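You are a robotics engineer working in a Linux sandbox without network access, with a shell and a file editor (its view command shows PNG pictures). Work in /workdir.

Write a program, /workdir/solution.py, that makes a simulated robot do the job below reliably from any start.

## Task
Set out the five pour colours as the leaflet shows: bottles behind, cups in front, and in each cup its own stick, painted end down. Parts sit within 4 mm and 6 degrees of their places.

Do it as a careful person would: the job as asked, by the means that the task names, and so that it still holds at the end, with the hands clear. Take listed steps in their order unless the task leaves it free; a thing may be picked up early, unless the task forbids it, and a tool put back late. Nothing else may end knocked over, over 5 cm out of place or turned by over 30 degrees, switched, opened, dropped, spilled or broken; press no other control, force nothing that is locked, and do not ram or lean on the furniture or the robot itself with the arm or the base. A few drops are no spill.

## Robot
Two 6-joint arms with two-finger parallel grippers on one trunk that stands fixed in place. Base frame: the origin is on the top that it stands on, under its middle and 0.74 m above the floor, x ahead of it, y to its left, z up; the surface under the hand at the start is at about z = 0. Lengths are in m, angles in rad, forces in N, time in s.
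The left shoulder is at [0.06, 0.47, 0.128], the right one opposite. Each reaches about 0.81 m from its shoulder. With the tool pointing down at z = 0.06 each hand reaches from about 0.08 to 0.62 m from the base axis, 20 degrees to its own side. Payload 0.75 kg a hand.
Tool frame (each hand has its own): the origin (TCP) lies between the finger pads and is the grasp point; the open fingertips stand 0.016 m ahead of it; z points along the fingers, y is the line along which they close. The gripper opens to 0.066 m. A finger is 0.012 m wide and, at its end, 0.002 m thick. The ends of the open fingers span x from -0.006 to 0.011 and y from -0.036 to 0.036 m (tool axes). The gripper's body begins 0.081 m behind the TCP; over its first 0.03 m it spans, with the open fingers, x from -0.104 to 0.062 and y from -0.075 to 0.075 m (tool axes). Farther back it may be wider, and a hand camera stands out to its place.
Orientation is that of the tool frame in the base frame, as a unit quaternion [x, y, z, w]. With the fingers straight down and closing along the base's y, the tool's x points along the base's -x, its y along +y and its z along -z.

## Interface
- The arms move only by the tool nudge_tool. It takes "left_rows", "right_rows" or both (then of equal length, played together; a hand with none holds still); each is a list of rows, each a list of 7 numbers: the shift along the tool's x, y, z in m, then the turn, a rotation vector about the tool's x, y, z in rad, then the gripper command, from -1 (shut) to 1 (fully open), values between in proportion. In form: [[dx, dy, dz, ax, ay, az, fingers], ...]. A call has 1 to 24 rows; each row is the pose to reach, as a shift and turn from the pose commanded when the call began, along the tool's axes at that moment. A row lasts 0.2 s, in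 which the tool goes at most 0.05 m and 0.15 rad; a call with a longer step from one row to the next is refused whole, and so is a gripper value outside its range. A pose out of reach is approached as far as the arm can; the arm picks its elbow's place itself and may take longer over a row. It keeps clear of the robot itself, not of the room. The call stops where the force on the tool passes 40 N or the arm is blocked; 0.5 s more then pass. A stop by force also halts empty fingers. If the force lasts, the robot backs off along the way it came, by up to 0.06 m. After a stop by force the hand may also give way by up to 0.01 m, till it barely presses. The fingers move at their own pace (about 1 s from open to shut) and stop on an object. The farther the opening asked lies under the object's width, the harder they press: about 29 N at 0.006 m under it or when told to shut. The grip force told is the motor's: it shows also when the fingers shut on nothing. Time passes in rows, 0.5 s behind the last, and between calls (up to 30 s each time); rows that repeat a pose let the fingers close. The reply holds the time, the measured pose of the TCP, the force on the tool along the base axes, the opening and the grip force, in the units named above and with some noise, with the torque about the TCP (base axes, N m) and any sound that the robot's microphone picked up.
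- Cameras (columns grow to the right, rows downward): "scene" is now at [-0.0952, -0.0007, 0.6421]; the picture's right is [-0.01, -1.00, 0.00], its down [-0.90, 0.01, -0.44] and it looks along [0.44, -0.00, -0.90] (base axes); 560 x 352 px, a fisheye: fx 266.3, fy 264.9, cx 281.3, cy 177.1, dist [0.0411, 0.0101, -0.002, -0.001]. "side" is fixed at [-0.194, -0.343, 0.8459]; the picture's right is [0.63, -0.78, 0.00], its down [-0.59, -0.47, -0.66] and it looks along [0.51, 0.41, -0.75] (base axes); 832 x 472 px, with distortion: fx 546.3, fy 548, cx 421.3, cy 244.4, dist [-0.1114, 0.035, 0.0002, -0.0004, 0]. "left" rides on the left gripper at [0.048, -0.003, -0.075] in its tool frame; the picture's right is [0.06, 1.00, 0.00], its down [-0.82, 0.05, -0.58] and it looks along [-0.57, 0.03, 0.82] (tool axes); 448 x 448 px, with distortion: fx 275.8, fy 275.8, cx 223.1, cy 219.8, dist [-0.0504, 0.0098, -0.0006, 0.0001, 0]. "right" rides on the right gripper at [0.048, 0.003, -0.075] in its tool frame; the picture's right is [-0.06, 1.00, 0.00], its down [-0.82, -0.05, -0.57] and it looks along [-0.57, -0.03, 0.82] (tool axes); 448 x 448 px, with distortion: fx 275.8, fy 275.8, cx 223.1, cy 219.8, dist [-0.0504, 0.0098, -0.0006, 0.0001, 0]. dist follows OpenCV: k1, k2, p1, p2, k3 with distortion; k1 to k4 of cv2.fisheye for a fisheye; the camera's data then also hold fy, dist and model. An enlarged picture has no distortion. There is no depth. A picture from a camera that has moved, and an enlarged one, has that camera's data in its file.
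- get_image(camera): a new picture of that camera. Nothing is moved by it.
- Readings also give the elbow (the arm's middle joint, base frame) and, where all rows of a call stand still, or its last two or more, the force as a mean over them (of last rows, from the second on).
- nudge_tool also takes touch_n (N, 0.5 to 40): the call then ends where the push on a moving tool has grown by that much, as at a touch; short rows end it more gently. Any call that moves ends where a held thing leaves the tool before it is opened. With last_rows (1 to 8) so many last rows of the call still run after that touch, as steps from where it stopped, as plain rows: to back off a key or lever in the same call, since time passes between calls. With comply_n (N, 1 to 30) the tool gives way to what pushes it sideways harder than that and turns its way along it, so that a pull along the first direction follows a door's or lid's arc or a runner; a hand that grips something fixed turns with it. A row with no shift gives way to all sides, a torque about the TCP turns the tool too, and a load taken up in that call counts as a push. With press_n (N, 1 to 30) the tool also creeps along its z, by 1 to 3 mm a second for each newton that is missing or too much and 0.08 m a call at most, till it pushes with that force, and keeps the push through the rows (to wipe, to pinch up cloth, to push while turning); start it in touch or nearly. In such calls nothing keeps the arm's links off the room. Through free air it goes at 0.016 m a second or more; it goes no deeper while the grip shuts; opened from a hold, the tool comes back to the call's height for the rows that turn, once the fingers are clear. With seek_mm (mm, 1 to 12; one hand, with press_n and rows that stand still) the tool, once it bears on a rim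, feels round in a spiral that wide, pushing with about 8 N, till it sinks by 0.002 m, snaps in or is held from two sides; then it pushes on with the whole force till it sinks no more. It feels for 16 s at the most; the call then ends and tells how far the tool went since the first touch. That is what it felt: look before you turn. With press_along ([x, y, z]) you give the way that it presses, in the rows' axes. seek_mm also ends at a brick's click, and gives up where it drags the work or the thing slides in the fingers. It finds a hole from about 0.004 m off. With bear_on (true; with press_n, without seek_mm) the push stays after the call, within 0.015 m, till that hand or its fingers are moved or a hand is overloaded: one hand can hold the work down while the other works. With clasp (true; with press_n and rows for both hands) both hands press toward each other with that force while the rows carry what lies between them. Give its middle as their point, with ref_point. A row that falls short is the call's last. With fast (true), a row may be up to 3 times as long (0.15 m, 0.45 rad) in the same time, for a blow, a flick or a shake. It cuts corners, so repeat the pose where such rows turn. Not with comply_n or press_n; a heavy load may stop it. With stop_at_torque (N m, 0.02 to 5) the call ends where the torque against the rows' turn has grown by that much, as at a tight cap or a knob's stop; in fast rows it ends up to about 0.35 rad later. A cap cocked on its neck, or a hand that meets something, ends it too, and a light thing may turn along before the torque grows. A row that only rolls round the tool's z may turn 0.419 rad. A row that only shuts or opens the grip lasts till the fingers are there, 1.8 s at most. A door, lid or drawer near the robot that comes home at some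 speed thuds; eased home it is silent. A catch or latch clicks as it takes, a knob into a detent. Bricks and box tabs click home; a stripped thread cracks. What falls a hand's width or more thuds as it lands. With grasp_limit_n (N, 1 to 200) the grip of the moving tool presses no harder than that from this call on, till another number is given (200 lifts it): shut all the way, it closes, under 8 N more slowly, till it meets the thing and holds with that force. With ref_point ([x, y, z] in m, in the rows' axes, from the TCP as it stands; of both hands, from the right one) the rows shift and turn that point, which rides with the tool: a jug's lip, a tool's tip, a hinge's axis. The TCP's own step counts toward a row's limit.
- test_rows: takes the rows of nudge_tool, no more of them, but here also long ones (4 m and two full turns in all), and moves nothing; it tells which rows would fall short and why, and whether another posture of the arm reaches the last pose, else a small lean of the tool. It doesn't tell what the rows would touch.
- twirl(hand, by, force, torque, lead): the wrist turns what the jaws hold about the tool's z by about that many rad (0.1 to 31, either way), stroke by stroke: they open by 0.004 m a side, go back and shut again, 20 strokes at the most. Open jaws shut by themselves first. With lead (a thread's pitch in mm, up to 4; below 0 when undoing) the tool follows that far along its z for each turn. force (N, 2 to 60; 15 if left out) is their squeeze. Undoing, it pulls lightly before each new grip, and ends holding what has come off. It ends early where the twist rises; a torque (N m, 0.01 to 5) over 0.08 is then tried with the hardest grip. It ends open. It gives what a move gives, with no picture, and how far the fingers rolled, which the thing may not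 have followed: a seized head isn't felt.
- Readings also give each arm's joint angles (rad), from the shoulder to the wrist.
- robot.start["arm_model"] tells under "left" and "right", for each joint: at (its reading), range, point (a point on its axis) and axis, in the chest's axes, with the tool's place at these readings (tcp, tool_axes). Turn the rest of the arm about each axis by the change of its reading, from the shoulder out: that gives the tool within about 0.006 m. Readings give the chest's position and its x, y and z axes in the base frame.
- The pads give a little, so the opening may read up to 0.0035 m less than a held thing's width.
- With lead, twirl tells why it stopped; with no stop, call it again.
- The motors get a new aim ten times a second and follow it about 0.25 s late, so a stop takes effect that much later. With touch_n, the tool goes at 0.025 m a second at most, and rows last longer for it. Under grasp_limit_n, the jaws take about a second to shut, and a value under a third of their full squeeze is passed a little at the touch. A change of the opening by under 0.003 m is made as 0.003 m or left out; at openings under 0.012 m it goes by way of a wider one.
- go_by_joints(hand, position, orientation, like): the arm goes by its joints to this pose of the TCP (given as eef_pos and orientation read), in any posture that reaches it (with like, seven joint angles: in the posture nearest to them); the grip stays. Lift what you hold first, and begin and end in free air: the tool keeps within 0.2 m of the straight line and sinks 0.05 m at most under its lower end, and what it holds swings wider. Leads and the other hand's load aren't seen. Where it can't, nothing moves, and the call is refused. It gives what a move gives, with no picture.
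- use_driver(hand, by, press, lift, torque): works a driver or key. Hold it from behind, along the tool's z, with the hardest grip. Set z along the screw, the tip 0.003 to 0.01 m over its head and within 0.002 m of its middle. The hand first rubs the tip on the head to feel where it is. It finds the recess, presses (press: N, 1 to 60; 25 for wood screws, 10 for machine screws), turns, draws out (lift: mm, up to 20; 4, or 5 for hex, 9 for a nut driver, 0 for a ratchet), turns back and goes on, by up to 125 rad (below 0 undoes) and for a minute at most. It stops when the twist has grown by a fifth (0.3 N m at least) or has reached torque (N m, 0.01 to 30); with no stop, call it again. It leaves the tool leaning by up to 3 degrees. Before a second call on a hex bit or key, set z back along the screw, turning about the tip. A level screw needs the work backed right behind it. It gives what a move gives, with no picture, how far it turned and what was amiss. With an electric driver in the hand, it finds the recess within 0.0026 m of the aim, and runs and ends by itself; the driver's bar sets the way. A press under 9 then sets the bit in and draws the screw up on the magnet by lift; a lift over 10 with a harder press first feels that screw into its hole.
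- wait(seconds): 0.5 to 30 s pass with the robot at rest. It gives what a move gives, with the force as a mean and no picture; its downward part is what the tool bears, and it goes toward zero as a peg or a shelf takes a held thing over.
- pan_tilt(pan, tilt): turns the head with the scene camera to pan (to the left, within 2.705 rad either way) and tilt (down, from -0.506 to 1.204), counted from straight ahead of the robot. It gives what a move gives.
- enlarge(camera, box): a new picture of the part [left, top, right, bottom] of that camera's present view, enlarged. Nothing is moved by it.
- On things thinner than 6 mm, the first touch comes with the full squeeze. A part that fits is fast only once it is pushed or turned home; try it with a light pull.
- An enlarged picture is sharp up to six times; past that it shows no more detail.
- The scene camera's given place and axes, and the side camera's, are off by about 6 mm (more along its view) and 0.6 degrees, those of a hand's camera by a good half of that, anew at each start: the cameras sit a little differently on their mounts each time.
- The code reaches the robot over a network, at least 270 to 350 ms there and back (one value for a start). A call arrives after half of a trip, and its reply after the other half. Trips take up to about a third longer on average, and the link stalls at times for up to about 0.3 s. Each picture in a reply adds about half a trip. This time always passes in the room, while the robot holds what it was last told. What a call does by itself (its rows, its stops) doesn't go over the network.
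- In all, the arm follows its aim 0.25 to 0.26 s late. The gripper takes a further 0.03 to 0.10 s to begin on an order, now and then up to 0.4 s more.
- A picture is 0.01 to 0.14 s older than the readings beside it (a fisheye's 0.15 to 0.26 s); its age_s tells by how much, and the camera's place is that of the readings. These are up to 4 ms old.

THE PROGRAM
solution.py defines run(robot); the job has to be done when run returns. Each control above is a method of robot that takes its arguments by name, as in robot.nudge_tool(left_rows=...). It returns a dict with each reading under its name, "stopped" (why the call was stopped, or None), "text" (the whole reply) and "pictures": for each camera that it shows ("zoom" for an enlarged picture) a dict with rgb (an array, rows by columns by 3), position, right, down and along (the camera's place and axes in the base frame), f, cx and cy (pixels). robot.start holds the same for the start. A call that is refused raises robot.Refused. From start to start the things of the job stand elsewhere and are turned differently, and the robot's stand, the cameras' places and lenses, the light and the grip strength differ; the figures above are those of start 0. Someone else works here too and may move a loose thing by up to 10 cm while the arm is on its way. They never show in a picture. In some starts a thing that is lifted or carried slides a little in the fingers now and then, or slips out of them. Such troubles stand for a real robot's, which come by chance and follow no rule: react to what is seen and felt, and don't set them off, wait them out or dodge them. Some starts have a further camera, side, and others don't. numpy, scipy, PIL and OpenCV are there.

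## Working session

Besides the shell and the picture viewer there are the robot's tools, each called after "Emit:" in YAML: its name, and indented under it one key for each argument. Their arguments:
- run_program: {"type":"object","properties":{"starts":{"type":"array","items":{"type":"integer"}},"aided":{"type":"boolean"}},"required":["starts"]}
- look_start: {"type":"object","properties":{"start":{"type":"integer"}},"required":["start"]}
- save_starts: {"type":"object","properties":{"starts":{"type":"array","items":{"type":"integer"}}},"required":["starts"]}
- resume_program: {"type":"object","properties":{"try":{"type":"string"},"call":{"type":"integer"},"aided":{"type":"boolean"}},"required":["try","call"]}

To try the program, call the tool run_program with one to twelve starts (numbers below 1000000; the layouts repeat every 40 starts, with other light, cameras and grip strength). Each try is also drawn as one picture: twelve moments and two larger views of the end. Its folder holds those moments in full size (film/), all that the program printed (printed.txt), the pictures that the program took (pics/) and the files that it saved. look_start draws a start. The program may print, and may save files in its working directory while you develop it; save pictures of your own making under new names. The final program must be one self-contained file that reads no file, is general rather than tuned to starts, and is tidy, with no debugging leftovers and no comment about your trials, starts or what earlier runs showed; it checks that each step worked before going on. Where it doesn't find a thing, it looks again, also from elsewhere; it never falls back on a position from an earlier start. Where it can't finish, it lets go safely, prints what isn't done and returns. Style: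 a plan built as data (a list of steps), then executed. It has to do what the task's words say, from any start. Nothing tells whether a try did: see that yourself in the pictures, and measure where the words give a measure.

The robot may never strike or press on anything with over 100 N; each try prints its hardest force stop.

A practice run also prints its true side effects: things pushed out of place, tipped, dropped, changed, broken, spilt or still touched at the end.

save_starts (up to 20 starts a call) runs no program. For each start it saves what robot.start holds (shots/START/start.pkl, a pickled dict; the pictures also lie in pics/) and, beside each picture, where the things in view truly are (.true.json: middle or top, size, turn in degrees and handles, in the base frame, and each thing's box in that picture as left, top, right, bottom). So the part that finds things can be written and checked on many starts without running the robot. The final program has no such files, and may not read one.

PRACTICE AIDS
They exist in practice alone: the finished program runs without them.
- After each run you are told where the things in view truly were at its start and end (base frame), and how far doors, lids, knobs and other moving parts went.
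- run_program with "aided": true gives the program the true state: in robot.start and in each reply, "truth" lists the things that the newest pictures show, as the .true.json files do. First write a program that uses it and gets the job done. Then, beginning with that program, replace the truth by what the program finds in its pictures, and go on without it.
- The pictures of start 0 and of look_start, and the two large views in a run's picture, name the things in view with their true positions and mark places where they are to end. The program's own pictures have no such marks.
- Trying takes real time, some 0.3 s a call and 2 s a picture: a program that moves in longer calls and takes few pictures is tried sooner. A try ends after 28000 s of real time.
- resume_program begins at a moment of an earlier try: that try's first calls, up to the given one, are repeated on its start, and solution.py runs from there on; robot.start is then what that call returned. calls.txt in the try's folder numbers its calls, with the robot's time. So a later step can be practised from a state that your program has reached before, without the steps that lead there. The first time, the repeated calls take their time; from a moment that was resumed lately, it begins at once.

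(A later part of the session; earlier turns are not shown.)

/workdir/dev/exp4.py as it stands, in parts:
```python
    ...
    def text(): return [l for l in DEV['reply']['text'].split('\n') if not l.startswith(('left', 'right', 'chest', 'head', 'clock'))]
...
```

Emit:
run_program:
  starts: [112,113,114,115,116,117,118,119,120,121,122,123]
  aided: false

```text
start 112: the program ran to its end; ended at 1052 s after 478 calls; force stops 0; side effects: none; picture: runs/030_start112/film.png
truly, at the start (base frame, m): sealed copper bottle middle [0.201, -0.245, 0.052], turned -69.0 degrees; copper class cup middle [0.434, 0.436, 0.035], turned -93.0 degrees; copper tipped stick middle [0.455, -0.083, 0.063], turned -90.0 degrees; sealed teal bottle middle [0.547, -0.106, 0.052], turned -68.0 degrees; teal class cup middle [0.428, 0.516, 0.035], turned 0.0 degrees; teal tipped stick middle [0.455, 0.037, 0.063], turned -90.0 degrees; sealed violet bottle middle [0.369, -0.134, 0.052], turned -94.0 degrees; violet class cup middle [0.417, 0.319, 0.035], turned 56.0 degrees; violet tipped stick middle [0.455, -0.123, 0.063], turned -90.0 degrees; sealed berry bottle middle [0.283, -0.169, 0.052], turned -127.0 degrees; berry class cup middle [0.267, 0.428, 0.035], turned 120.0 degrees; berry tipped stick middle [0.455, 0.002, 0.063], turned -90.0 degrees; sealed gold bottle middle [0.461, -0.193, 0.052], turned 112.0 degrees; gold class cup middle [0.229, 0.528, 0.035], turned -16.0 degrees; gold tipped stick middle [0.455, -0.043, 0.063], turned -90.0 degrees; kitchen roll middle [0.72, 0.7, 0.115], turned -70.0 degrees
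truly, at the end (base frame, m): sealed copper bottle middle [0.333, 0.309, 0.064], turned -89.0 degrees; copper class cup middle [0.26, 0.308, 0.047], turned -143.0 degrees; copper tipped stick middle [0.261, 0.324, 0.068], turned 178.0 degrees; sealed teal bottle middle [0.333, 0.229, 0.064], turned -38.0 degrees; teal class cup middle [0.26, 0.228, 0.047], turned -130.0 degrees; teal tipped stick middle [0.26, 0.243, 0.067], turned 2.0 degrees; sealed violet bottle middle [0.332, 0.15, 0.064], turned -114.0 degrees; violet class cup middle [0.261, 0.148, 0.047], turned 125.0 degrees; violet tipped stick middle [0.26, 0.164, 0.068], turned -180.0 degrees; sealed berry bottle middle [0.332, 0.071, 0.064], turned -127.0 degrees; berry class cup middle [0.261, 0.069, 0.047], turned 80.0 degrees; berry tipped stick middle [0.262, 0.084, 0.068], turned 177.0 degrees; sealed gold bottle middle [0.332, -0.009, 0.064], turned 112.0 degrees; gold class cup middle [0.261, -0.01, 0.047], turned -65.0 degrees; gold tipped stick middle [0.261, 0.005, 0.067], turned 1.0 degrees

start 113: the program ran to its end; ended at 1127 s after 499 calls; force stops 0; side effects: none; picture: runs/030_start113/film.png
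truly, at the start (base frame, m): sealed copper bottle middle [0.272, -0.248, 0.052], turned 122.0 degrees; copper class cup middle [0.41, 0.411, 0.035], turned -59.0 degrees; copper tipped stick middle [0.455, -0.132, 0.063], turned -90.0 degrees; sealed teal bottle middle [0.438, -0.311, 0.052], turned -118.0 degrees; teal class cup middle [0.464, 0.529, 0.035], turned -65.0 degrees; teal tipped stick middle [0.455, -0.012, 0.063], turned -90.0 degrees; sealed violet bottle middle [0.399, -0.211, 0.052], turned -69.0 degrees; violet class cup middle [0.507, 0.191, 0.035], turned 64.0 degrees; violet tipped stick middle [0.455, -0.172, 0.063], turned -90.0 degrees; sealed berry bottle middle [0.226, -0.17, 0.052], turned 25.0 degrees; berry class cup middle [0.227, 0.387, 0.035], turned 133.0 degrees; berry tipped stick middle [0.455, -0.048, 0.063], turned -90.0 degrees; sealed gold bottle middle [0.387, -0.138, 0.052], turned 5.0 degrees; gold class cup middle [0.261, 0.506, 0.035], turned -163.0 degrees; gold tipped stick middle [0.455, -0.092, 0.063], turned -90.0 degrees; kitchen roll middle [0.72, 0.65, 0.115], turned -70.0 degrees
truly, at the end (base frame, m): sealed copper bottle middle [0.333, 0.26, 0.064], turned 112.0 degrees; copper class cup middle [0.261, 0.259, 0.047], turned -99.0 degrees; copper tipped stick middle [0.261, 0.274, 0.068], turned 0.0 degrees; sealed teal bottle middle [0.332, 0.18, 0.064], turned -112.0 degrees; teal class cup middle [0.261, 0.179, 0.047], turned -125.0 degrees; teal tipped stick middle [0.261, 0.194, 0.068], turned 1.0 degrees; sealed violet bottle middle [0.332, 0.099, 0.064], turned -8.0 degrees; violet class cup middle [0.26, 0.098, 0.047], turned 44.0 degrees; violet tipped stick middle [0.26, 0.113, 0.067],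 turned 1.0 degrees; sealed berry bottle middle [0.333, 0.02, 0.064], turned 5.0 degrees; berry class cup middle [0.261, 0.02, 0.047], turned 102.0 degrees; berry tipped stick middle [0.261, 0.034, 0.067], turned 1.0 degrees; sealed gold bottle middle [0.332, -0.06, 0.064], turned 45.0 degrees; gold class cup middle [0.259, -0.06, 0.047], turned 147.0 degrees; gold tipped stick middle [0.261, -0.047, 0.066], turned 176.0 degrees

start 114: the program ran to its end; ended at 1129 s after 510 calls; force stops 0; side effects: none; picture: runs/030_start114/film.png
truly, at the start (base frame, m): sealed copper bottle middle [0.196, -0.241, 0.052], turned 166.0 degrees; copper class cup middle [0.38, 0.312, 0.035], turned -98.0 degrees; copper tipped stick middle [0.455, -0.183, 0.063], turned -90.0 degrees; sealed teal bottle middle [0.552, -0.282, 0.052], turned -110.0 degrees; teal class cup middle [0.498, 0.427, 0.035], turned 49.0 degrees; teal tipped stick middle [0.455, -0.063, 0.063], turned -90.0 degrees; sealed violet bottle middle [0.333, -0.221, 0.052], turned -159.0 degrees; violet class cup middle [0.426, 0.197, 0.035], turned 127.0 degrees; violet tipped stick middle [0.455, -0.223, 0.063], turned -90.0 degrees; sealed berry bottle middle [0.265, -0.239, 0.052], turned -66.0 degrees; berry class cup middle [0.189, 0.306, 0.035], turned 124.0 degrees; berry tipped stick middle [0.455, -0.098, 0.063], turned -90.0 degrees; sealed gold bottle middle [0.401, -0.335, 0.052], turned -92.0 degrees; gold class cup middle [0.377, 0.465, 0.035], turned -153.0 degrees; gold tipped stick middle [0.455, -0.143, 0.063], turned -90.0 degrees; kitchen roll middle [0.72, 0.6, 0.115], turned -70.0 degrees
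truly, at the end (base frame, m): sealed copper bottle middle [0.333, 0.209, 0.064], turned 146.0 degrees; copper class cup middle [0.261, 0.21, 0.047], turned -118.0 degrees; copper tipped stick middle [0.261, 0.224, 0.067], turned -2.0 degrees; sealed teal bottle middle [0.333, 0.13, 0.064], turned -19.0 degrees; teal class cup middle [0.262, 0.129, 0.047], turned 9.0 degrees; teal tipped stick middle [0.26, 0.143, 0.067], turned 5.0 degrees; sealed violet bottle middle [0.332, 0.051, 0.064], turned 102.0 degrees; violet class cup middle [0.26, 0.049, 0.047], turned 117.0 degrees; violet tipped stick middle [0.26, 0.063, 0.067], turned 2.0 degrees; sealed berry bottle middle [0.333, -0.029, 0.064], turned -26.0 degrees; berry class cup middle [0.26, -0.031, 0.047], turned 124.0 degrees; berry tipped stick middle [0.26, -0.016, 0.067], turned -1.0 degrees; sealed gold bottle middle [0.333, -0.109, 0.064], turned -62.0 degrees; gold class cup middle [0.261, -0.111, 0.047], turned 158.0 degrees; gold tipped stick middle [0.261, -0.096, 0.067], turned -179.0 degrees

start 115: the program ran to its end; ended at 1162 s after 528 calls; force stops 0; side effects: none; picture: runs/030_start115/film.png
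truly, at the start (base frame, m): sealed copper bottle middle [0.263, -0.189, 0.052], turned -177.0 degrees; copper class cup middle [0.423, 0.448, 0.035], turned -84.0 degrees; copper tipped stick middle [0.455, -0.083, 0.063], turned -90.0 degrees; sealed teal bottle middle [0.491, -0.221, 0.052], turned -107.0 degrees; teal class cup middle [0.468, 0.546, 0.035], turned -24.0 degrees; teal tipped stick middle [0.455, 0.037, 0.063], turned -90.0 degrees; sealed violet bottle middle [0.341, -0.106, 0.052], turned 82.0 degrees; violet class cup middle [0.444, 0.251, 0.035], turned 160.0 degrees; violet tipped stick middle [0.455, -0.123, 0.063], turned -90.0 degrees; sealed berry bottle middle [0.256, -0.129, 0.052], turned -60.0 degrees; berry class cup middle [0.295, 0.457, 0.035], turned 108.0 degrees; berry tipped stick middle [0.455, 0.002, 0.063], turned -90.0 degrees; sealed gold bottle middle [0.386, -0.192, 0.052], turned -49.0 degrees; gold class cup middle [0.344, 0.556, 0.035], turned -141.0 degrees; gold tipped stick middle [0.455, -0.043, 0.063], turned -90.0 degrees; kitchen roll middle [0.72, 0.7, 0.115], turned -70.0 degrees
truly, at the end (base frame, m): sealed copper bottle middle [0.333, 0.31, 0.064], turned 173.0 degrees; copper class cup middle [0.26, 0.309, 0.047], turned -133.0 degrees; copper tipped stick middle [0.26, 0.324, 0.068], turned 2.0 degrees; sealed teal bottle middle [0.333, 0.229, 0.064], turned -97.0 degrees; teal class cup middle [0.262, 0.229, 0.047], turned -83.0 degrees; teal tipped stick middle [0.261, 0.244, 0.067], turned -178.0 degrees; sealed violet bottle middle [0.333, 0.149, 0.064], turned 103.0 degrees; violet class cup middle [0.261, 0.148, 0.047], turned 141.0 degrees; violet tipped stick middle [0.261, 0.163,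 0.067], turned 3.0 degrees; sealed berry bottle middle [0.333, 0.069, 0.064], turned -50.0 degrees; berry class cup middle [0.26, 0.069, 0.047], turned 58.0 degrees; berry tipped stick middle [0.26, 0.084, 0.067], turned 0.0 degrees; sealed gold bottle middle [0.332, -0.009, 0.064], turned -39.0 degrees; gold class cup middle [0.262, -0.011, 0.047], turned 165.0 degrees; gold tipped stick middle [0.262, 0.003, 0.067], turned 1.0 degrees

start 116: the program ran to its end; ended at 1176 s after 521 calls; force stops 0; side effects: none; picture: runs/030_start116/film.png
truly, at the start (base frame, m): sealed copper bottle middle [0.271, -0.221, 0.052], turned -128.0 degrees; copper class cup middle [0.454, 0.437, 0.035], turned 20.0 degrees; copper tipped stick middle [0.455, -0.082, 0.063], turned -90.0 degrees; sealed teal bottle middle [0.447, -0.234, 0.052], turned 177.0 degrees; teal class cup middle [0.379, 0.549, 0.035], turned -41.0 degrees; teal tipped stick middle [0.455, 0.038, 0.063], turned -90.0 degrees; sealed violet bottle middle [0.345, -0.107, 0.052], turned -82.0 degrees; violet class cup middle [0.452, 0.307, 0.035], turned 76.0 degrees; violet tipped stick middle [0.455, -0.122, 0.063], turned -90.0 degrees; sealed berry bottle middle [0.16, -0.099, 0.052], turned 74.0 degrees; berry class cup middle [0.228, 0.436, 0.035], turned 156.0 degrees; berry tipped stick middle [0.455, 0.002, 0.063], turned -90.0 degrees; sealed gold bottle middle [0.245, -0.147, 0.052], turned -139.0 degrees; gold class cup middle [0.215, 0.522, 0.035], turned 176.0 degrees; gold tipped stick middle [0.455, -0.042, 0.063], turned -90.0 degrees; kitchen roll middle [0.72, 0.7, 0.115], turned -70.0 degrees
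truly, at the end (base frame, m): sealed copper bottle middle [0.332, 0.309, 0.064], turned -129.0 degrees; copper class cup middle [0.261, 0.309, 0.047], turned -20.0 degrees; copper tipped stick middle [0.261, 0.323, 0.067], turned 1.0 degrees; sealed teal bottle middle [0.333, 0.229, 0.064], turned -173.0 degrees; teal class cup middle [0.261, 0.228, 0.047], turned -101.0 degrees; teal tipped stick middle [0.261, 0.243, 0.067], turned -179.0 degrees; sealed violet bottle middle [0.333, 0.151, 0.064], turned -42.0 degrees; violet class cup middle [0.261, 0.148, 0.047], turned 47.0 degrees; violet tipped stick middle [0.26, 0.163, 0.067], turned 2.0 degrees; sealed berry bottle middle [0.333, 0.069, 0.064], turned 94.0 degrees; berry class cup middle [0.262, 0.069, 0.047], turned 106.0 degrees; berry tipped stick middle [0.262, 0.085, 0.068], turned 0.0 degrees; sealed gold bottle middle [0.333, -0.009, 0.064], turned -159.0 degrees; gold class cup middle [0.261, -0.01, 0.047], turned 94.0 degrees; gold tipped stick middle [0.261, 0.005, 0.067], turned 1.0 degrees

start 117: the program ran to its end; ended at 1093 s after 500 calls; force stops 0; side effects: none; picture: runs/030_start117/film.png
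truly, at the start (base frame, m): sealed copper bottle middle [0.207, -0.164, 0.052], turned -134.0 degrees; copper class cup middle [0.466, 0.426, 0.035], turned 0.0 degrees; copper tipped stick middle [0.455, -0.083, 0.063], turned -90.0 degrees; sealed teal bottle middle [0.423, -0.248, 0.052], turned 140.0 degrees; teal class cup middle [0.398, 0.512, 0.035], turned 33.0 degrees; teal tipped stick middle [0.455, 0.037, 0.063], turned -90.0 degrees; sealed violet bottle middle [0.355, -0.087, 0.052], turned -79.0 degrees; violet class cup middle [0.442, 0.349, 0.035], turned 79.0 degrees; violet tipped stick middle [0.455, -0.123, 0.063], turned -90.0 degrees; sealed berry bottle middle [0.146, -0.143, 0.052], turned -102.0 degrees; berry class cup middle [0.216, 0.437, 0.035], turned 113.0 degrees; berry tipped stick middle [0.455, 0.002, 0.063], turned -90.0 degrees; sealed gold bottle middle [0.308, -0.218, 0.052], turned 135.0 degrees; gold class cup middle [0.198, 0.568, 0.035], turned -161.0 degrees; gold tipped stick middle [0.455, -0.043, 0.063], turned -90.0 degrees; kitchen roll middle [0.72, 0.7, 0.115], turned -70.0 degrees
truly, at the end (base frame, m): sealed copper bottle middle [0.333, 0.309, 0.064], turned -113.0 degrees; copper class cup middle [0.262, 0.31, 0.047], turned -39.0 degrees; copper tipped stick middle [0.262, 0.325, 0.068], turned 2.0 degrees; sealed teal bottle middle [0.332, 0.229, 0.064], turned 151.0 degrees; teal class cup middle [0.261, 0.229, 0.047], turned -27.0 degrees; teal tipped stick middle [0.259, 0.244, 0.068], turned 3.0 degrees; sealed violet bottle middle [0.333, 0.149, 0.064], turned -69.0 degrees; violet class cup middle [0.261, 0.149, 0.047], turned -12.0 degrees; violet tipped stick middle [0.26, 0.164, 0.067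], turned -177.0 degrees; sealed berry bottle middle [0.332, 0.07, 0.064], turned -52.0 degrees; berry class cup middle [0.261, 0.069, 0.047], turned 104.0 degrees; berry tipped stick middle [0.262, 0.083, 0.067], turned -179.0 degrees; sealed gold bottle middle [0.333, -0.01, 0.064], turned 144.0 degrees; gold class cup middle [0.262, -0.011, 0.047], turned 139.0 degrees; gold tipped stick middle [0.263, 0.004, 0.067], turned 1.0 degrees

start 118: the program ran to its end; ended at 1084 s after 490 calls; force stops 0; side effects: none; picture: runs/030_start118/film.png
truly, at the start (base frame, m): sealed copper bottle middle [0.147, -0.235, 0.052], turned -98.0 degrees; copper class cup middle [0.449, 0.45, 0.035], turned -85.0 degrees; copper tipped stick middle [0.455, -0.083, 0.063], turned -90.0 degrees; sealed teal bottle middle [0.536, -0.184, 0.052], turned -30.0 degrees; teal class cup middle [0.426, 0.547, 0.035], turned 157.0 degrees; teal tipped stick middle [0.455, 0.037, 0.063], turned -90.0 degrees; sealed violet bottle middle [0.397, -0.074, 0.052], turned 92.0 degrees; violet class cup middle [0.443, 0.243, 0.035], turned 86.0 degrees; violet tipped stick middle [0.455, -0.123, 0.063], turned -90.0 degrees; sealed berry bottle middle [0.386, -0.169, 0.052], turned 156.0 degrees; berry class cup middle [0.26, 0.418, 0.035], turned -135.0 degrees; berry tipped stick middle [0.455, 0.002, 0.063], turned -90.0 degrees; sealed gold bottle middle [0.307, -0.25, 0.052], turned -87.0 degrees; gold class cup middle [0.204, 0.561, 0.035], turned -158.0 degrees; gold tipped stick middle [0.455, -0.043, 0.063], turned -90.0 degrees; colours leaflet middle [0.659, 0.3, 0.133], turned -79.0 degrees
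truly, at the end (base frame, m): sealed copper bottle middle [0.333, 0.31, 0.064], turned -118.0 degrees; copper class cup middle [0.261, 0.309, 0.047], turned -135.0 degrees; copper tipped stick middle [0.26, 0.324, 0.068], turned 2.0 degrees; sealed teal bottle middle [0.333, 0.229, 0.064], turned 70.0 degrees; teal class cup middle [0.261, 0.228, 0.047], turned 118.0 degrees; teal tipped stick middle [0.262, 0.244, 0.068], turned 2.0 degrees; sealed violet bottle middle [0.333, 0.149, 0.064], turned 61.0 degrees; violet class cup middle [0.261, 0.149, 0.047], turned 66.0 degrees; violet tipped stick middle [0.261, 0.164, 0.068], turned -1.0 degrees; sealed berry bottle middle [0.333, 0.071, 0.064], turned -164.0 degrees; berry class cup middle [0.261, 0.068, 0.047], turned -175.0 degrees; berry tipped stick middle [0.261, 0.083, 0.067], turned 2.0 degrees; sealed gold bottle middle [0.333, -0.009, 0.064], turned -67.0 degrees; gold class cup middle [0.261, -0.01, 0.047], turned 142.0 degrees; gold tipped stick middle [0.261, 0.004, 0.067], turned 2.0 degrees

start 119: the program ran to its end; ended at 1180 s after 523 calls; force stops 0; side effects: none; picture: runs/030_start119/film.png
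truly, at the start (base frame, m): sealed copper bottle middle [0.214, -0.216, 0.052], turned -91.0 degrees; copper class cup middle [0.431, 0.408, 0.035], turned 114.0 degrees; copper tipped stick middle [0.455, -0.082, 0.063], turned -90.0 degrees; sealed teal bottle middle [0.449, -0.261, 0.052], turned 35.0 degrees; teal class cup middle [0.521, 0.48, 0.035], turned -13.0 degrees; teal tipped stick middle [0.455, 0.038, 0.063], turned -90.0 degrees; sealed violet bottle middle [0.355, -0.182, 0.052], turned -5.0 degrees; violet class cup middle [0.473, 0.289, 0.035], turned 88.0 degrees; violet tipped stick middle [0.455, -0.122, 0.063], turned -90.0 degrees; sealed berry bottle middle [0.335, -0.122, 0.052], turned -49.0 degrees; berry class cup middle [0.316, 0.43, 0.035], turned 127.0 degrees; berry tipped stick middle [0.455, 0.002, 0.063], turned -90.0 degrees; sealed gold bottle middle [0.259, -0.146, 0.052], turned -114.0 degrees; gold class cup middle [0.279, 0.524, 0.035], turned 163.0 degrees; gold tipped stick middle [0.455, -0.042, 0.063], turned -90.0 degrees; colours leaflet middle [0.652, 0.175, 0.133], turned -100.0 degrees
truly, at the end (base frame, m): sealed copper bottle middle [0.332, 0.309, 0.064], turned -101.0 degrees; copper class cup middle [0.262, 0.309, 0.047], turned 75.0 degrees; copper tipped stick middle [0.261, 0.325, 0.068], turned 3.0 degrees; sealed teal bottle middle [0.332, 0.23, 0.064], turned 45.0 degrees; teal class cup middle [0.261, 0.228, 0.047], turned -63.0 degrees; teal tipped stick middle [0.262, 0.244, 0.068], turned 1.0 degrees; sealed violet bottle middle [0.333, 0.15, 0.064], turned 16.0 degrees; violet class cup middle [0.261, 0.149, 0.047], turned 58.0 degrees; violet tipped stick middle [0.261, 0.164, 0.067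], turned -180.0 degrees; sealed berry bottle middle [0.333, 0.071, 0.064], turned -129.0 degrees; berry class cup middle [0.262, 0.07, 0.047], turned 88.0 degrees; berry tipped stick middle [0.261, 0.085, 0.068], turned 1.0 degrees; sealed gold bottle middle [0.332, -0.009, 0.064], turned -113.0 degrees; gold class cup middle [0.261, -0.011, 0.047], turned 142.0 degrees; gold tipped stick middle [0.262, 0.003, 0.067], turned 1.0 degrees

start 120: the program ran to its end; ended at 998 s after 468 calls; force stops 0; side effects: none; picture: runs/030_start120/film.png
truly, at the start (base frame, m): sealed copper bottle middle [0.284, -0.233, 0.052], turned -112.0 degrees; copper class cup middle [0.501, 0.435, 0.035], turned -107.0 degrees; copper tipped stick middle [0.455, -0.083, 0.063], turned -90.0 degrees; sealed teal bottle middle [0.524, -0.19, 0.052], turned 28.0 degrees; teal class cup middle [0.432, 0.546, 0.035], turned -37.0 degrees; teal tipped stick middle [0.455, 0.037, 0.063], turned -90.0 degrees; sealed violet bottle middle [0.384, -0.104, 0.052], turned -51.0 degrees; violet class cup middle [0.41, 0.367, 0.035], turned 60.0 degrees; violet tipped stick middle [0.455, -0.123, 0.063], turned -90.0 degrees; sealed berry bottle middle [0.174, -0.129, 0.052], turned -60.0 degrees; berry class cup middle [0.157, 0.315, 0.035], turned 13.0 degrees; berry tipped stick middle [0.455, 0.002, 0.063], turned -90.0 degrees; sealed gold bottle middle [0.433, -0.174, 0.052], turned 82.0 degrees; gold class cup middle [0.233, 0.575, 0.035], turned 170.0 degrees; gold tipped stick middle [0.455, -0.043, 0.063], turned -90.0 degrees; kitchen roll middle [0.72, 0.7, 0.115], turned -70.0 degrees
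truly, at the end (base frame, m): sealed copper bottle middle [0.333, 0.309, 0.064], turned -102.0 degrees; copper class cup middle [0.261, 0.308, 0.047], turned -156.0 degrees; copper tipped stick middle [0.261, 0.324, 0.068], turned -180.0 degrees; sealed teal bottle middle [0.333, 0.229, 0.064], turned 67.0 degrees; teal class cup middle [0.261, 0.228, 0.047], turned -106.0 degrees; teal tipped stick middle [0.261, 0.244, 0.068], turned 2.0 degrees; sealed violet bottle middle [0.332, 0.149, 0.064], turned -12.0 degrees; violet class cup middle [0.261, 0.149, 0.047], turned 9.0 degrees; violet tipped stick middle [0.262, 0.164, 0.068], turned 179.0 degrees; sealed berry bottle middle [0.333, 0.07, 0.064], turned -70.0 degrees; berry class cup middle [0.26, 0.068, 0.047], turned 13.0 degrees; berry tipped stick middle [0.261, 0.084, 0.068], turned 178.0 degrees; sealed gold bottle middle [0.332, -0.009, 0.064], turned 82.0 degrees; gold class cup middle [0.261, -0.011, 0.047], turned 100.0 degrees; gold tipped stick middle [0.261, 0.002, 0.065], turned 0.0 degrees

start 121: the program ran to its end; ended at 1141 s after 493 calls; force stops 0; side effects: none; picture: runs/030_start121/film.png
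truly, at the start (base frame, m): sealed copper bottle middle [0.264, -0.217, 0.052], turned 6.0 degrees; copper class cup middle [0.437, 0.434, 0.035], turned -104.0 degrees; copper tipped stick middle [0.455, -0.083, 0.063], turned -90.0 degrees; sealed teal bottle middle [0.473, -0.218, 0.052], turned 146.0 degrees; teal class cup middle [0.389, 0.533, 0.035], turned -6.0 degrees; teal tipped stick middle [0.455, 0.037, 0.063], turned -90.0 degrees; sealed violet bottle middle [0.337, -0.125, 0.052], turned -88.0 degrees; violet class cup middle [0.448, 0.236, 0.035], turned 35.0 degrees; violet tipped stick middle [0.455, -0.123, 0.063], turned -90.0 degrees; sealed berry bottle middle [0.207, -0.165, 0.052], turned -105.0 degrees; berry class cup middle [0.247, 0.443, 0.035], turned 142.0 degrees; berry tipped stick middle [0.455, 0.002, 0.063], turned -90.0 degrees; sealed gold bottle middle [0.328, -0.184, 0.052], turned 168.0 degrees; gold class cup middle [0.258, 0.589, 0.035], turned -79.0 degrees; gold tipped stick middle [0.455, -0.043, 0.063], turned -90.0 degrees; kitchen roll middle [0.72, 0.7, 0.115], turned -70.0 degrees
truly, at the end (base frame, m): sealed copper bottle middle [0.333, 0.31, 0.064], turned 6.0 degrees; copper class cup middle [0.261, 0.308, 0.047], turned -145.0 degrees; copper tipped stick middle [0.26, 0.323, 0.067], turned 3.0 degrees; sealed teal bottle middle [0.333, 0.231, 0.064], turned 156.0 degrees; teal class cup middle [0.261, 0.228, 0.047], turned -66.0 degrees; teal tipped stick middle [0.26, 0.242, 0.066], turned -178.0 degrees; sealed violet bottle middle [0.333, 0.149, 0.064], turned -58.0 degrees; violet class cup middle [0.261, 0.148, 0.047], turned 15.0 degrees; violet tipped stick middle [0.261, 0.164, 0.067],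 turned -1.0 degrees; sealed berry bottle middle [0.332, 0.071, 0.064], turned -56.0 degrees; berry class cup middle [0.262, 0.069, 0.047], turned 102.0 degrees; berry tipped stick middle [0.261, 0.085, 0.068], turned 3.0 degrees; sealed gold bottle middle [0.332, -0.009, 0.064], turned 177.0 degrees; gold class cup middle [0.261, -0.01, 0.047], turned -138.0 degrees; gold tipped stick middle [0.262, 0.004, 0.067], turned -1.0 degrees

start 122: the program ran to its end; ended at 1058 s after 479 calls; force stops 0; side effects: none; picture: runs/030_start122/film.png
truly, at the start (base frame, m): sealed copper bottle middle [0.203, -0.34, 0.052], turned 21.0 degrees; copper class cup middle [0.418, 0.33, 0.035], turned -74.0 degrees; copper tipped stick middle [0.455, -0.183, 0.063], turned -90.0 degrees; sealed teal bottle middle [0.527, -0.343, 0.052], turned 82.0 degrees; teal class cup middle [0.368, 0.487, 0.035], turned 11.0 degrees; teal tipped stick middle [0.455, -0.063, 0.063], turned -90.0 degrees; sealed violet bottle middle [0.359, -0.224, 0.052], turned -71.0 degrees; violet class cup middle [0.469, 0.201, 0.035], turned 164.0 degrees; violet tipped stick middle [0.455, -0.223, 0.063], turned -90.0 degrees; sealed berry bottle middle [0.204, -0.224, 0.052], turned -75.0 degrees; berry class cup middle [0.194, 0.311, 0.035], turned 41.0 degrees; berry tipped stick middle [0.455, -0.098, 0.063], turned -90.0 degrees; sealed gold bottle middle [0.32, -0.315, 0.052], turned -111.0 degrees; gold class cup middle [0.223, 0.455, 0.035], turned 176.0 degrees; gold tipped stick middle [0.455, -0.143, 0.063], turned -90.0 degrees; colours leaflet middle [0.643, 0.237, 0.133], turned -88.0 degrees
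truly, at the end (base frame, m): sealed copper bottle middle [0.333, 0.209, 0.064], turned 12.0 degrees; copper class cup middle [0.261, 0.209, 0.047], turned -105.0 degrees; copper tipped stick middle [0.261, 0.224, 0.068], turned -177.0 degrees; sealed teal bottle middle [0.333, 0.13, 0.064], turned 99.0 degrees; teal class cup middle [0.261, 0.129, 0.047], turned -39.0 degrees; teal tipped stick middle [0.261, 0.144, 0.067], turned 2.0 degrees; sealed violet bottle middle [0.333, 0.051, 0.064], turned -51.0 degrees; violet class cup middle [0.26, 0.049, 0.047], turned 154.0 degrees; violet tipped stick middle [0.26, 0.064, 0.067], turned 179.0 degrees; sealed berry bottle middle [0.333, -0.03, 0.064], turned -75.0 degrees; berry class cup middle [0.26, -0.031, 0.047], turned 41.0 degrees; berry tipped stick middle [0.26, -0.016, 0.067], turned -1.0 degrees; sealed gold bottle middle [0.333, -0.109, 0.064], turned -87.0 degrees; gold class cup middle [0.261, -0.11, 0.047], turned -83.0 degrees; gold tipped stick middle [0.262, -0.094, 0.067], turned -179.0 degrees

start 123: the program ran to its end; ended at 1103 s after 499 calls; force stops 0; side effects: none; picture: runs/030_start123/film.png
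truly, at the start (base frame, m): sealed copper bottle middle [0.239, -0.146, 0.052], turned -92.0 degrees; copper class cup middle [0.428, 0.434, 0.035], turned -82.0 degrees; copper tipped stick middle [0.455, -0.083, 0.063], turned -90.0 degrees; sealed teal bottle middle [0.472, -0.24, 0.052], turned 113.0 degrees; teal class cup middle [0.393, 0.611, 0.035], turned -128.0 degrees; teal tipped stick middle [0.455, 0.037, 0.063], turned -90.0 degrees; sealed violet bottle middle [0.387, -0.145, 0.052], turned -104.0 degrees; violet class cup middle [0.446, 0.202, 0.035], turned 85.0 degrees; violet tipped stick middle [0.455, -0.123, 0.063], turned -90.0 degrees; sealed berry bottle middle [0.325, -0.132, 0.052], turned -42.0 degrees; berry class cup middle [0.284, 0.453, 0.035], turned 141.0 degrees; berry tipped stick middle [0.455, 0.002, 0.063], turned -90.0 degrees; sealed gold bottle middle [0.301, -0.235, 0.052], turned 1.0 degrees; gold class cup middle [0.201, 0.585, 0.035], turned -19.0 degrees; gold tipped stick middle [0.455, -0.043, 0.063], turned -90.0 degrees; kitchen roll middle [0.72, 0.7, 0.115], turned -70.0 degrees
truly, at the end (base frame, m): sealed copper bottle middle [0.332, 0.31, 0.064], turned -59.0 degrees; copper class cup middle [0.261, 0.309, 0.047], turned -132.0 degrees; copper tipped stick middle [0.261, 0.324, 0.068], turned 1.0 degrees; sealed teal bottle middle [0.333, 0.229, 0.064], turned 122.0 degrees; teal class cup middle [0.26, 0.228, 0.047], turned 162.0 degrees; teal tipped stick middle [0.26, 0.244, 0.068], turned -178.0 degrees; sealed violet bottle middle [0.333, 0.149, 0.064], turned -80.0 degrees; violet class cup middle [0.26, 0.148, 0.047], turned 67.0 degrees; violet tipped stick middle [0.261, 0.163, 0.067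], turned 0.0 degrees; sealed berry bottle middle [0.333, 0.07, 0.064], turned -102.0 degrees; berry class cup middle [0.26, 0.068, 0.047], turned 91.0 degrees; berry tipped stick middle [0.261, 0.083, 0.068], turned -180.0 degrees; sealed gold bottle middle [0.333, -0.01, 0.064], turned 11.0 degrees; gold class cup middle [0.26, -0.012, 0.047], turned -89.0 degrees; gold tipped stick middle [0.264, 0.003, 0.067], turned -2.0 degrees
```

```bash
cd /workdir/runs; for s in $(seq 112 123); do echo "== $s"; cat 030_start$s/printed.txt; done; ls 030_start112 030_start112/film
```

```text
== 112
== 113
== 114
== 115
== 116
== 117
== 118
== 119
== 120
== 121
== 122
== 123
030_start112:
calls.txt
film
film.png
pics
printed.txt
solution.py

030_start112/film:
00_0s.png
01_75s.png
02_158s.png
03_278s.png
04_440s.png
05_521s.png
06_612s.png
07_701s.png
08_844s.png
09_902s.png
10_996s.png
11_1052s.png
```

View /workdir/runs/030_start114/film.png

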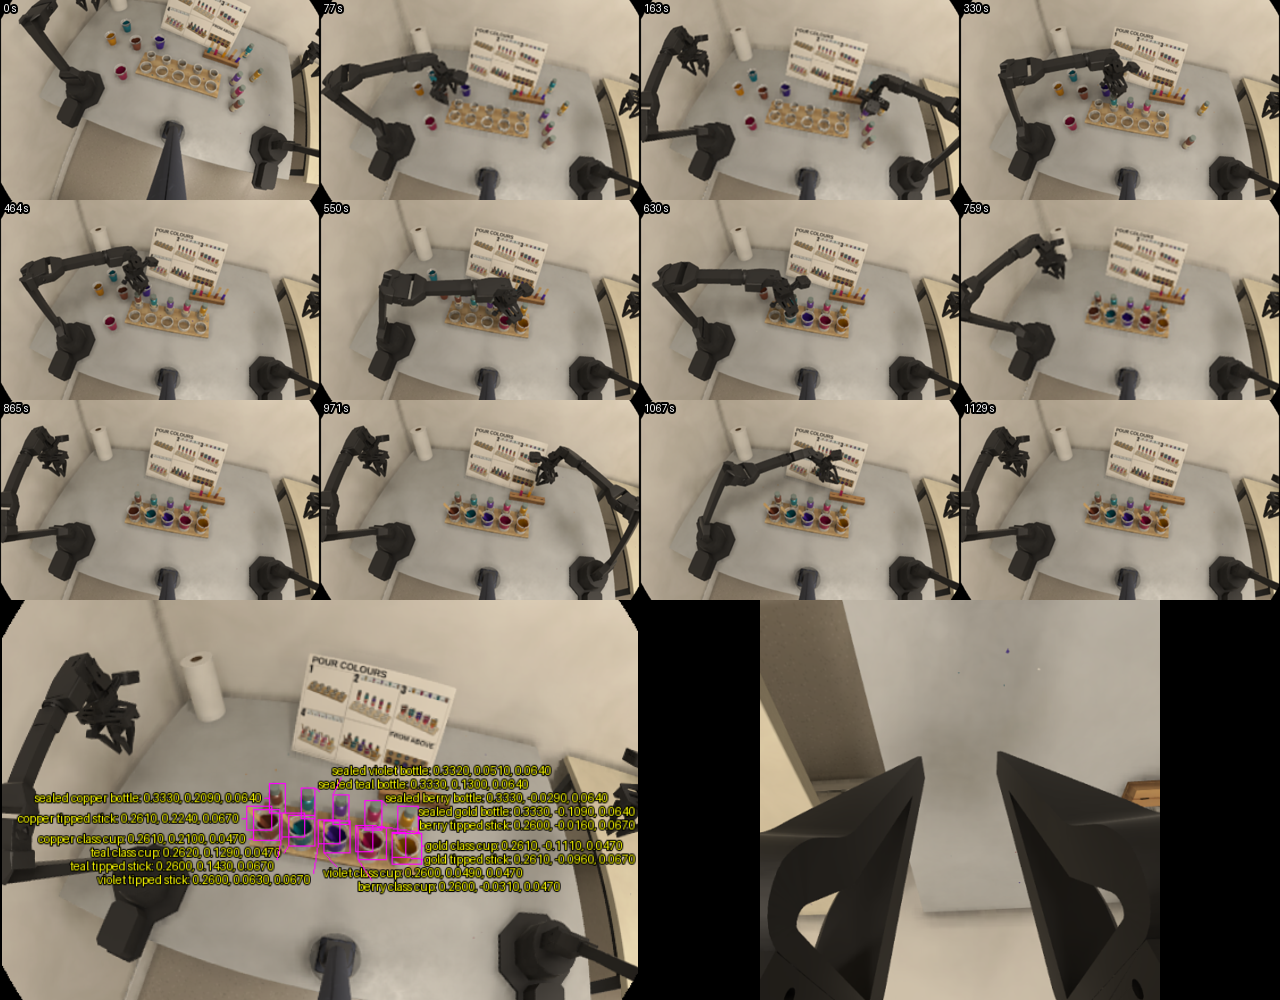

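```bash
cd /workdir/runs; for s in 112 113 120; do echo == $s; ls 030_start$s/pics | grep png | tail -8; tail -8 030_start$s/calls.txt | cut -c1-160; done; cmp 030_start112/solution.py ../solution.py && echo same; python3 -c "
from PIL import Image
print(Image.open('030_start112/film/11_1052s.png').size)"; grep -n "print(" ../solution.py
```

```text
== 112
508_zoom.png
515_zoom.png
516_scene.png
517_zoom.png
518_zoom.png
519_zoom.png
520_zoom.png
521_zoom.png
471 1047.8 s nudge_tool
472 1048.1 s enlarge
473 1048.7 s get_image
474 1049.3 s enlarge
475 1049.8 s enlarge
476 1050.4 s enlarge
477 1051.0 s enlarge
478 1051.5 s enlarge
== 113
529_zoom.png
537_zoom.png
538_scene.png
539_zoom.png
540_zoom.png
541_zoom.png
542_zoom.png
543_zoom.png
492 1122.0 s nudge_tool
493 1122.4 s enlarge
494 1123.1 s get_image
495 1123.8 s enlarge
496 1124.4 s enlarge
497 1125.1 s enlarge
498 1125.7 s enlarge
499 1126.4 s enlarge
== 120
493_zoom.png
502_zoom.png
503_scene.png
504_zoom.png
505_zoom.png
506_zoom.png
507_zoom.png
508_zoom.png
461 994.2 s nudge_tool
462 994.5 s enlarge
463 995.0 s get_image
464 995.5 s enlarge
465 996.1 s enlarge
466 996.6 s enlarge
467 997.1 s enlarge
468 997.6 s enlarge
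same
(640, 400)
2018:                print(f"While drawing back: {trouble}")
2041:                print(f"{what}: {trouble}")
2068:        print("Not done: nothing has been set out.")
2082:        print(f"Not done: the {step.colour} {step.kind} is not in its place.")
```

```bash
cd /workdir/runs; python3 - <<'E'
from PIL import Image, ImageDraw
import glob
W=200
rows=[]
for s in range(112,124):
    fs=sorted(glob.glob(f'030_start{s}/pics/*_zoom.png'),key=lambda f:int(f.split('/')[-1].split('_')[0]))[-5:]
    rows.append([Image.open(f).convert('RGB') for f in fs])
print(rows[0][0].size)
for part in range(2):
    im=Image.new('RGB',(W*5,W*6))
    for r,row in enumerate(rows[part*6:part*6+6]):
        for c,p in enumerate(row):
            im.paste(p.resize((W,W),Image.LANCZOS),(c*W,r*W))
        ImageDraw.Draw(im).text((2,r*W+2),str(112+part*6+r),fill=(255,255,0))
    im.save(f'/tmp/end030_{part}.png')
E
sed -n 1985,2082p ../solution.py
```

```text
(560, 560)
        elif loaded:
            self.put_aside(loaded[0])
            return not ready
        elif thing.T is None or set(self.scene.lost()) - set(self.sought):
            self.locate()
            if thing.T is None:
                raise Trouble(f"{thing} is not found")
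        elif self.is_done(step, ASKEW_AIMED) or not ready and lean_of(thing.T) < 0.8:
            return True
        elif self.is_placed(step):
            self.straighten(thing, goal)
        else:
            self.fetch(thing, goal)
        return self.is_done(step, ASKEW_AIMED)

    # ---- setbacks

    def recover(self):
        """Finds out what the hands still hold, and draws them back from whatever they are near."""
        reply = self.robot.wait(seconds=1.5)
        for arm in self.arms:
            arm.note(reply)
            arm.mishaps.append(arm.q)
            try:
                if arm.load and not arm.empty:
                    self.secure(arm)
                    continue
                arm.load = None
                if arm.opening == 0:
                    arm.set_fingers(min(arm.width + 0.025, FULL_OPEN))
                if arm.T[2, 3] < 0.17:
                    arm.glide(arm.T @ pose(-0.05 * Z))
            except (Trouble, self.robot.Refused) as trouble:
                print(f"While drawing back: {trouble}")

    def secure(self, arm):
        """Leaves the load where it is if it stands; else lifts it clear, and puts it aside if the hold is not seen."""
        stick, seen = arm.load.kind == "stick", self.look_at_load(arm)
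        T = arm.T @ arm.hold
        height = T[2, 3] - self.scene.floor(T[:3, 3])[2]
        if seen and not stick and height < 0.004 and lean_of(T) < 0.15:
            return self.leave(arm)
        rise = (0.08 if stick else 0.04) - height
        if rise > 0.005:
            arm.glide(shifted(arm.T, min(rise, 0.045) * Z))
        if not seen and self.find_hold(arm) is False:
            self.put_aside(arm)

    def persist(self, what, action):
        """Repeats the action till it tells that it is finished, recovering from a few setbacks on the way."""
        setbacks = 0
        for _ in range(4 * SETBACKS):
            try:
                if action():
                    return True
            except (Trouble, self.robot.Refused) as trouble:
                print(f"{what}: {trouble}")
                self.recover()
                setbacks += 1
                if setbacks == SETBACKS:
                    break
        return False

    def carry_out(self, step):
        if not self.is_done(step) and self.is_ready(step):
            self.persist(f"{step.colour} {step.kind}", lambda: self.advance(step))

    def inspect(self):
        """Empties the hands, clears them away and looks the whole table over."""
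        for arm in self.arms:
            if arm.load:
                self.put_aside(arm)
        self.park(*self.arms)
        self.scene.review(self.arm_solids())
        for thing in self.scene.things.values():
            if thing.T is not None and self.scene.in_cup(thing):
                thing.T = self.scene.measure_in_cup(thing)
        return True


def run(robot):
    job = Job(robot)
    if not job.persist("getting ready", job.prepare):
        print("Not done: nothing has been set out.")
        return
    plan = make_plan(job.scene)
    for attempt in range(ROUNDS):
        for step in plan:
            # Sticks would be in the way of bottles and cups, so those that are missing get a second try first.
            missing = any(other.kind != "stick" and not job.is_done(other) for other in plan)
            if attempt or step.kind != "stick" or not missing:
                job.carry_out(step)
        job.persist("looking over", job.inspect)
        undone = [step for step in plan if not job.is_done(step)]
        if not undone:
            break
    for step in undone:
        print(f"Not done: the {step.colour} {step.kind} is not in its place.")
```

View /tmp/end030_0.png

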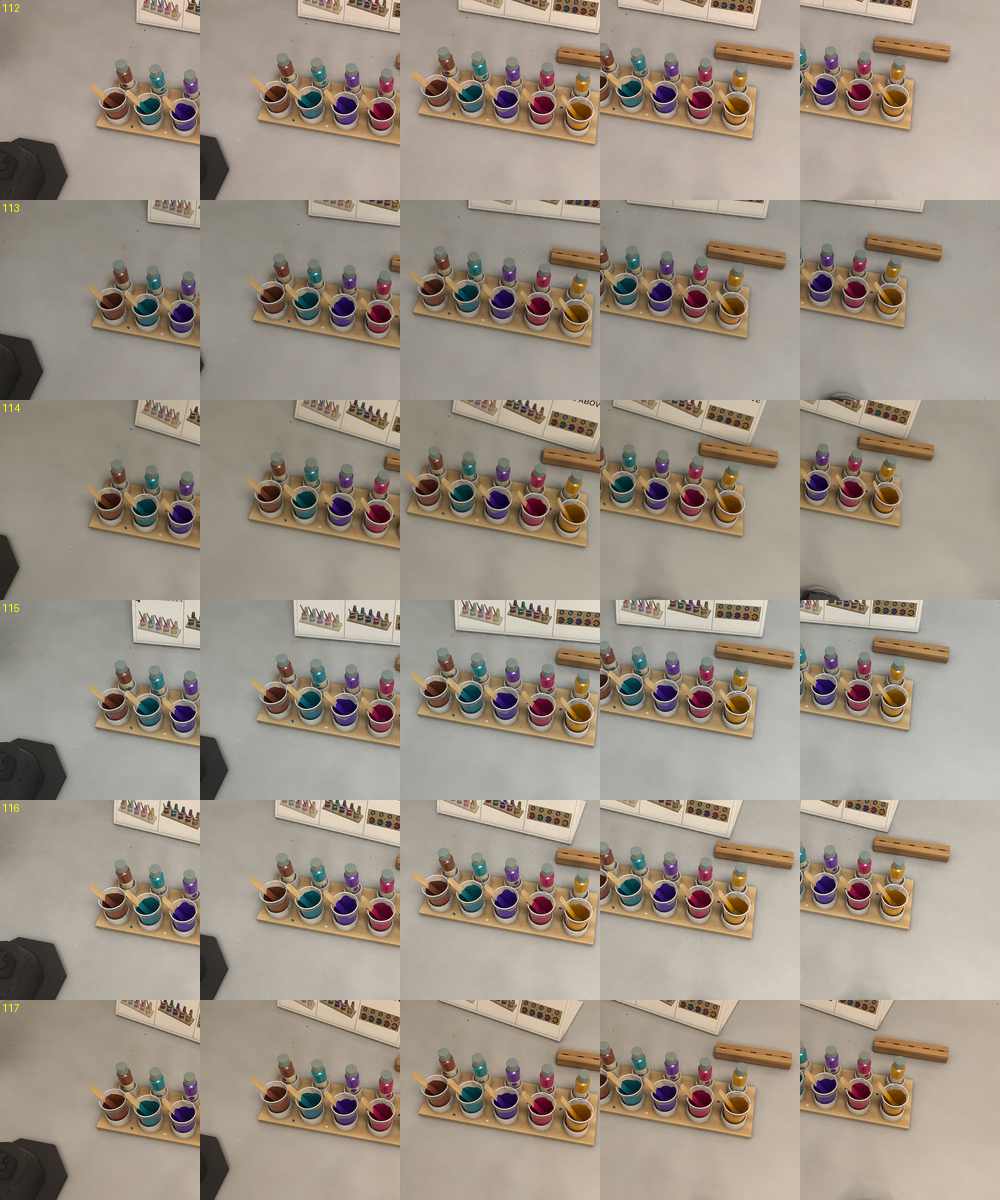

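View /tmp/end030_1.png

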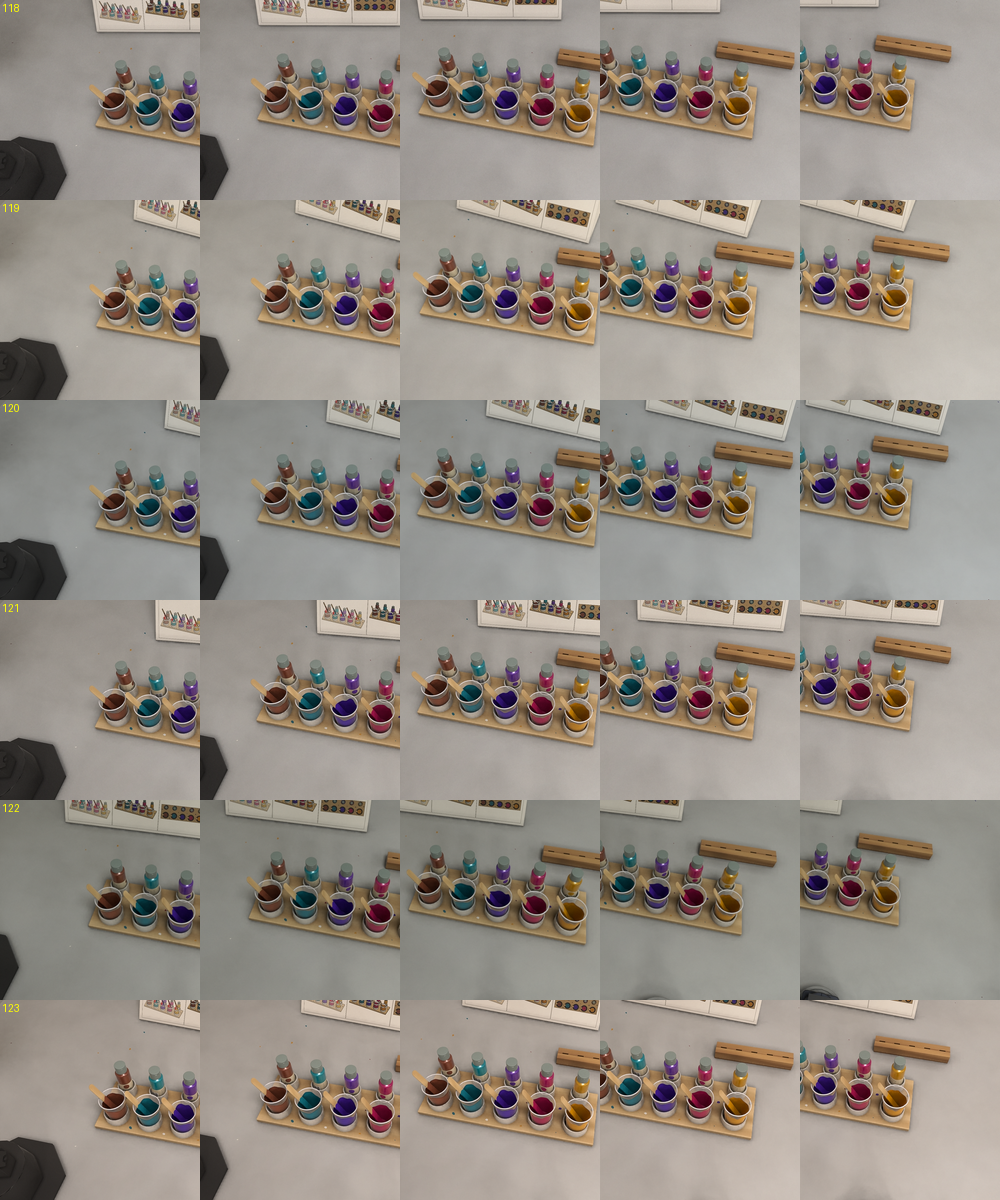

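```bash
cd /workdir; ls start0 start0/pics dev | head -150; grep -n "STICK_\|ASKEW" solution.py | head -50
```

```text
dev:
__pycache__
a1.py
a2.py
a3.py
a4.py
a5.py
a6.py
b1.py
b2.py
b3.py
b4.py
b5.py
ba.py
base0.py
build.py
c1.py
chaos.py
chaos.txt
dbg.py
ed1.py
ed2.py
ed3.py
exp1.py
exp2.py
exp3.py
exp4.py
fa.py
ff.py
fits.pkl
fo.py
fol.py
hold.py
hold2.py
hold3.py
hs.py
hs2.py
hv.py
ic.py
ic2.py
ic3.py
ic4.pkl
ic4.py
ic5.pkl
ic5.py
k0.py
lb.py
lg.sh
lint.py
lk.py
lo.py
m.png
m2.png
m_bottle.png
m_cup.png
mont.py
off.py
only.py
rh.py
rh2.py
rh3.py
s1.txt
s2.txt
se.py
se2.py
se3.py
shape.py
sim.py
sim2.py
skew.py
sl.py
sm.sh
sol.py
solution_027.py
sp.py
src
src_020
src_022
src_023
src_024
src_025
src_026
src_027
st.py
stats.py
sv.pkl
sv.py
sv2.py
sv2_0.pkl
sv2_1.pkl
sv3.py
t1.py
t2.py
t3.py
t4.py
t5.py
t6.py
tr.py
u.py
v0.py
w1.py
yw.pkl
yw.py
yw2.py
yw3.py
yw4.py
yw5.py
yw6.py
yw7.py

start0:
pics

start0/pics:
000_left.json
000_left.png
000_right.json
000_right.png
000_scene.json
000_scene.png
000_side.json
000_side.png
38:STICK_L, STICK_W, STICK_T, STICK_PAINT = 0.114, 0.014, 0.002, 0.062
40:STICK_FOOT_Z, STICK_REST, STICK_LEAN = 0.0044, np.array([0, 0.0214, CUP_H]), np.radians(26)
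501:def leaning_stick(lean=STICK_LEAN):
504:    return pose(STICK_REST - R[..., 2] / R[..., 2, 2:] * (CUP_H - STICK_FOOT_Z), R)
508:    return grid([-STICK_T / 2, STICK_T / 2], [-STICK_W / 2, STICK_W / 2], [low, high])
526:        return [box(T, [0, 0, STICK_L / 2], [STICK_T / 2, STICK_W / 2, STICK_L / 2])]
531:            edge = (STICK_W - STICK_T) / 2
532:            return grid([0], [-edge, edge], np.linspace(0.003, STICK_L - 0.003, 19), [STICK_T / 2])
550:        return [(stick_corners(0, sunk), None if racked else 1), (stick_corners(sunk, STICK_PAINT), 1)]
573:            y = side * STICK_W / 2
574:            edges += [line([0, y, 0.008], [0, y, STICK_PAINT - 0.008], side * Y, "any", 16),
575:                      line([0, y, STICK_PAINT + 0.008], [0, y, STICK_L - 0.008], side * Y, "any", 12)]
577:        top, tip = outward * STICK_W / 2 + Z * (STICK_L - STICK_W / 2), (Z - outward) * STICK_W / 2
579:        return [thickened(edge, STICK_T, eye) for edge in edges]
585:            return [pose(Z * STICK_T / 2, level), pose(Z * STICK_W / 2, level @ turn(Z * np.pi / 2))]
1273:        heading, aside, lean = grid(steps(0.21, 0.03), steps(0.06, 0.03), STICK_LEAN + 0.03 + steps(0.06, 0.02)).T
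1274:        tipped = pose(STICK_REST, about(Y, aside)) @ pose(-STICK_REST)
1440:    middle = apply(stick.T, Z * STICK_L / 2) + Z * (how.hover + abs(stick.T[2, 1]) * STICK_W / 2)
1566:    middle = pose(apply(arm.T @ arm.hold, Z * STICK_L / 2))
1583:STICK_LET_GO = np.array([0.001, -0.0012, 0.0015])
1585:ASKEW_AIMED, ASKEW_ALLOWED = STICK_REST[1] * np.radians([3.5, 5.5])
1627:        return Goal(tray @ pose(socket + STICK_LET_GO) @ leaning_stick(), tray[:3, :3] @ [0, 0.012, 0.075])
1676:            view = self.head.zoom(apply(T @ arm.hold, Z * STICK_L / 2), 0.1)
1827:        rim, foot = (self.scene.askew(stick, height) * self.scene.tray[:3, 0] for height in (CUP_H, STICK_FOOT_Z))
1829:        swung, to_rim = (foot - rim) / 2, goal.T[:3, 2] / goal.T[2, 2] * (CUP_H - STICK_FOOT_Z)
1965:    def is_done(self, step, askew=ASKEW_ALLOWED):
1992:        elif self.is_done(step, ASKEW_AIMED) or not ready and lean_of(thing.T) < 0.8:
1998:        return self.is_done(step, ASKEW_AIMED)
```

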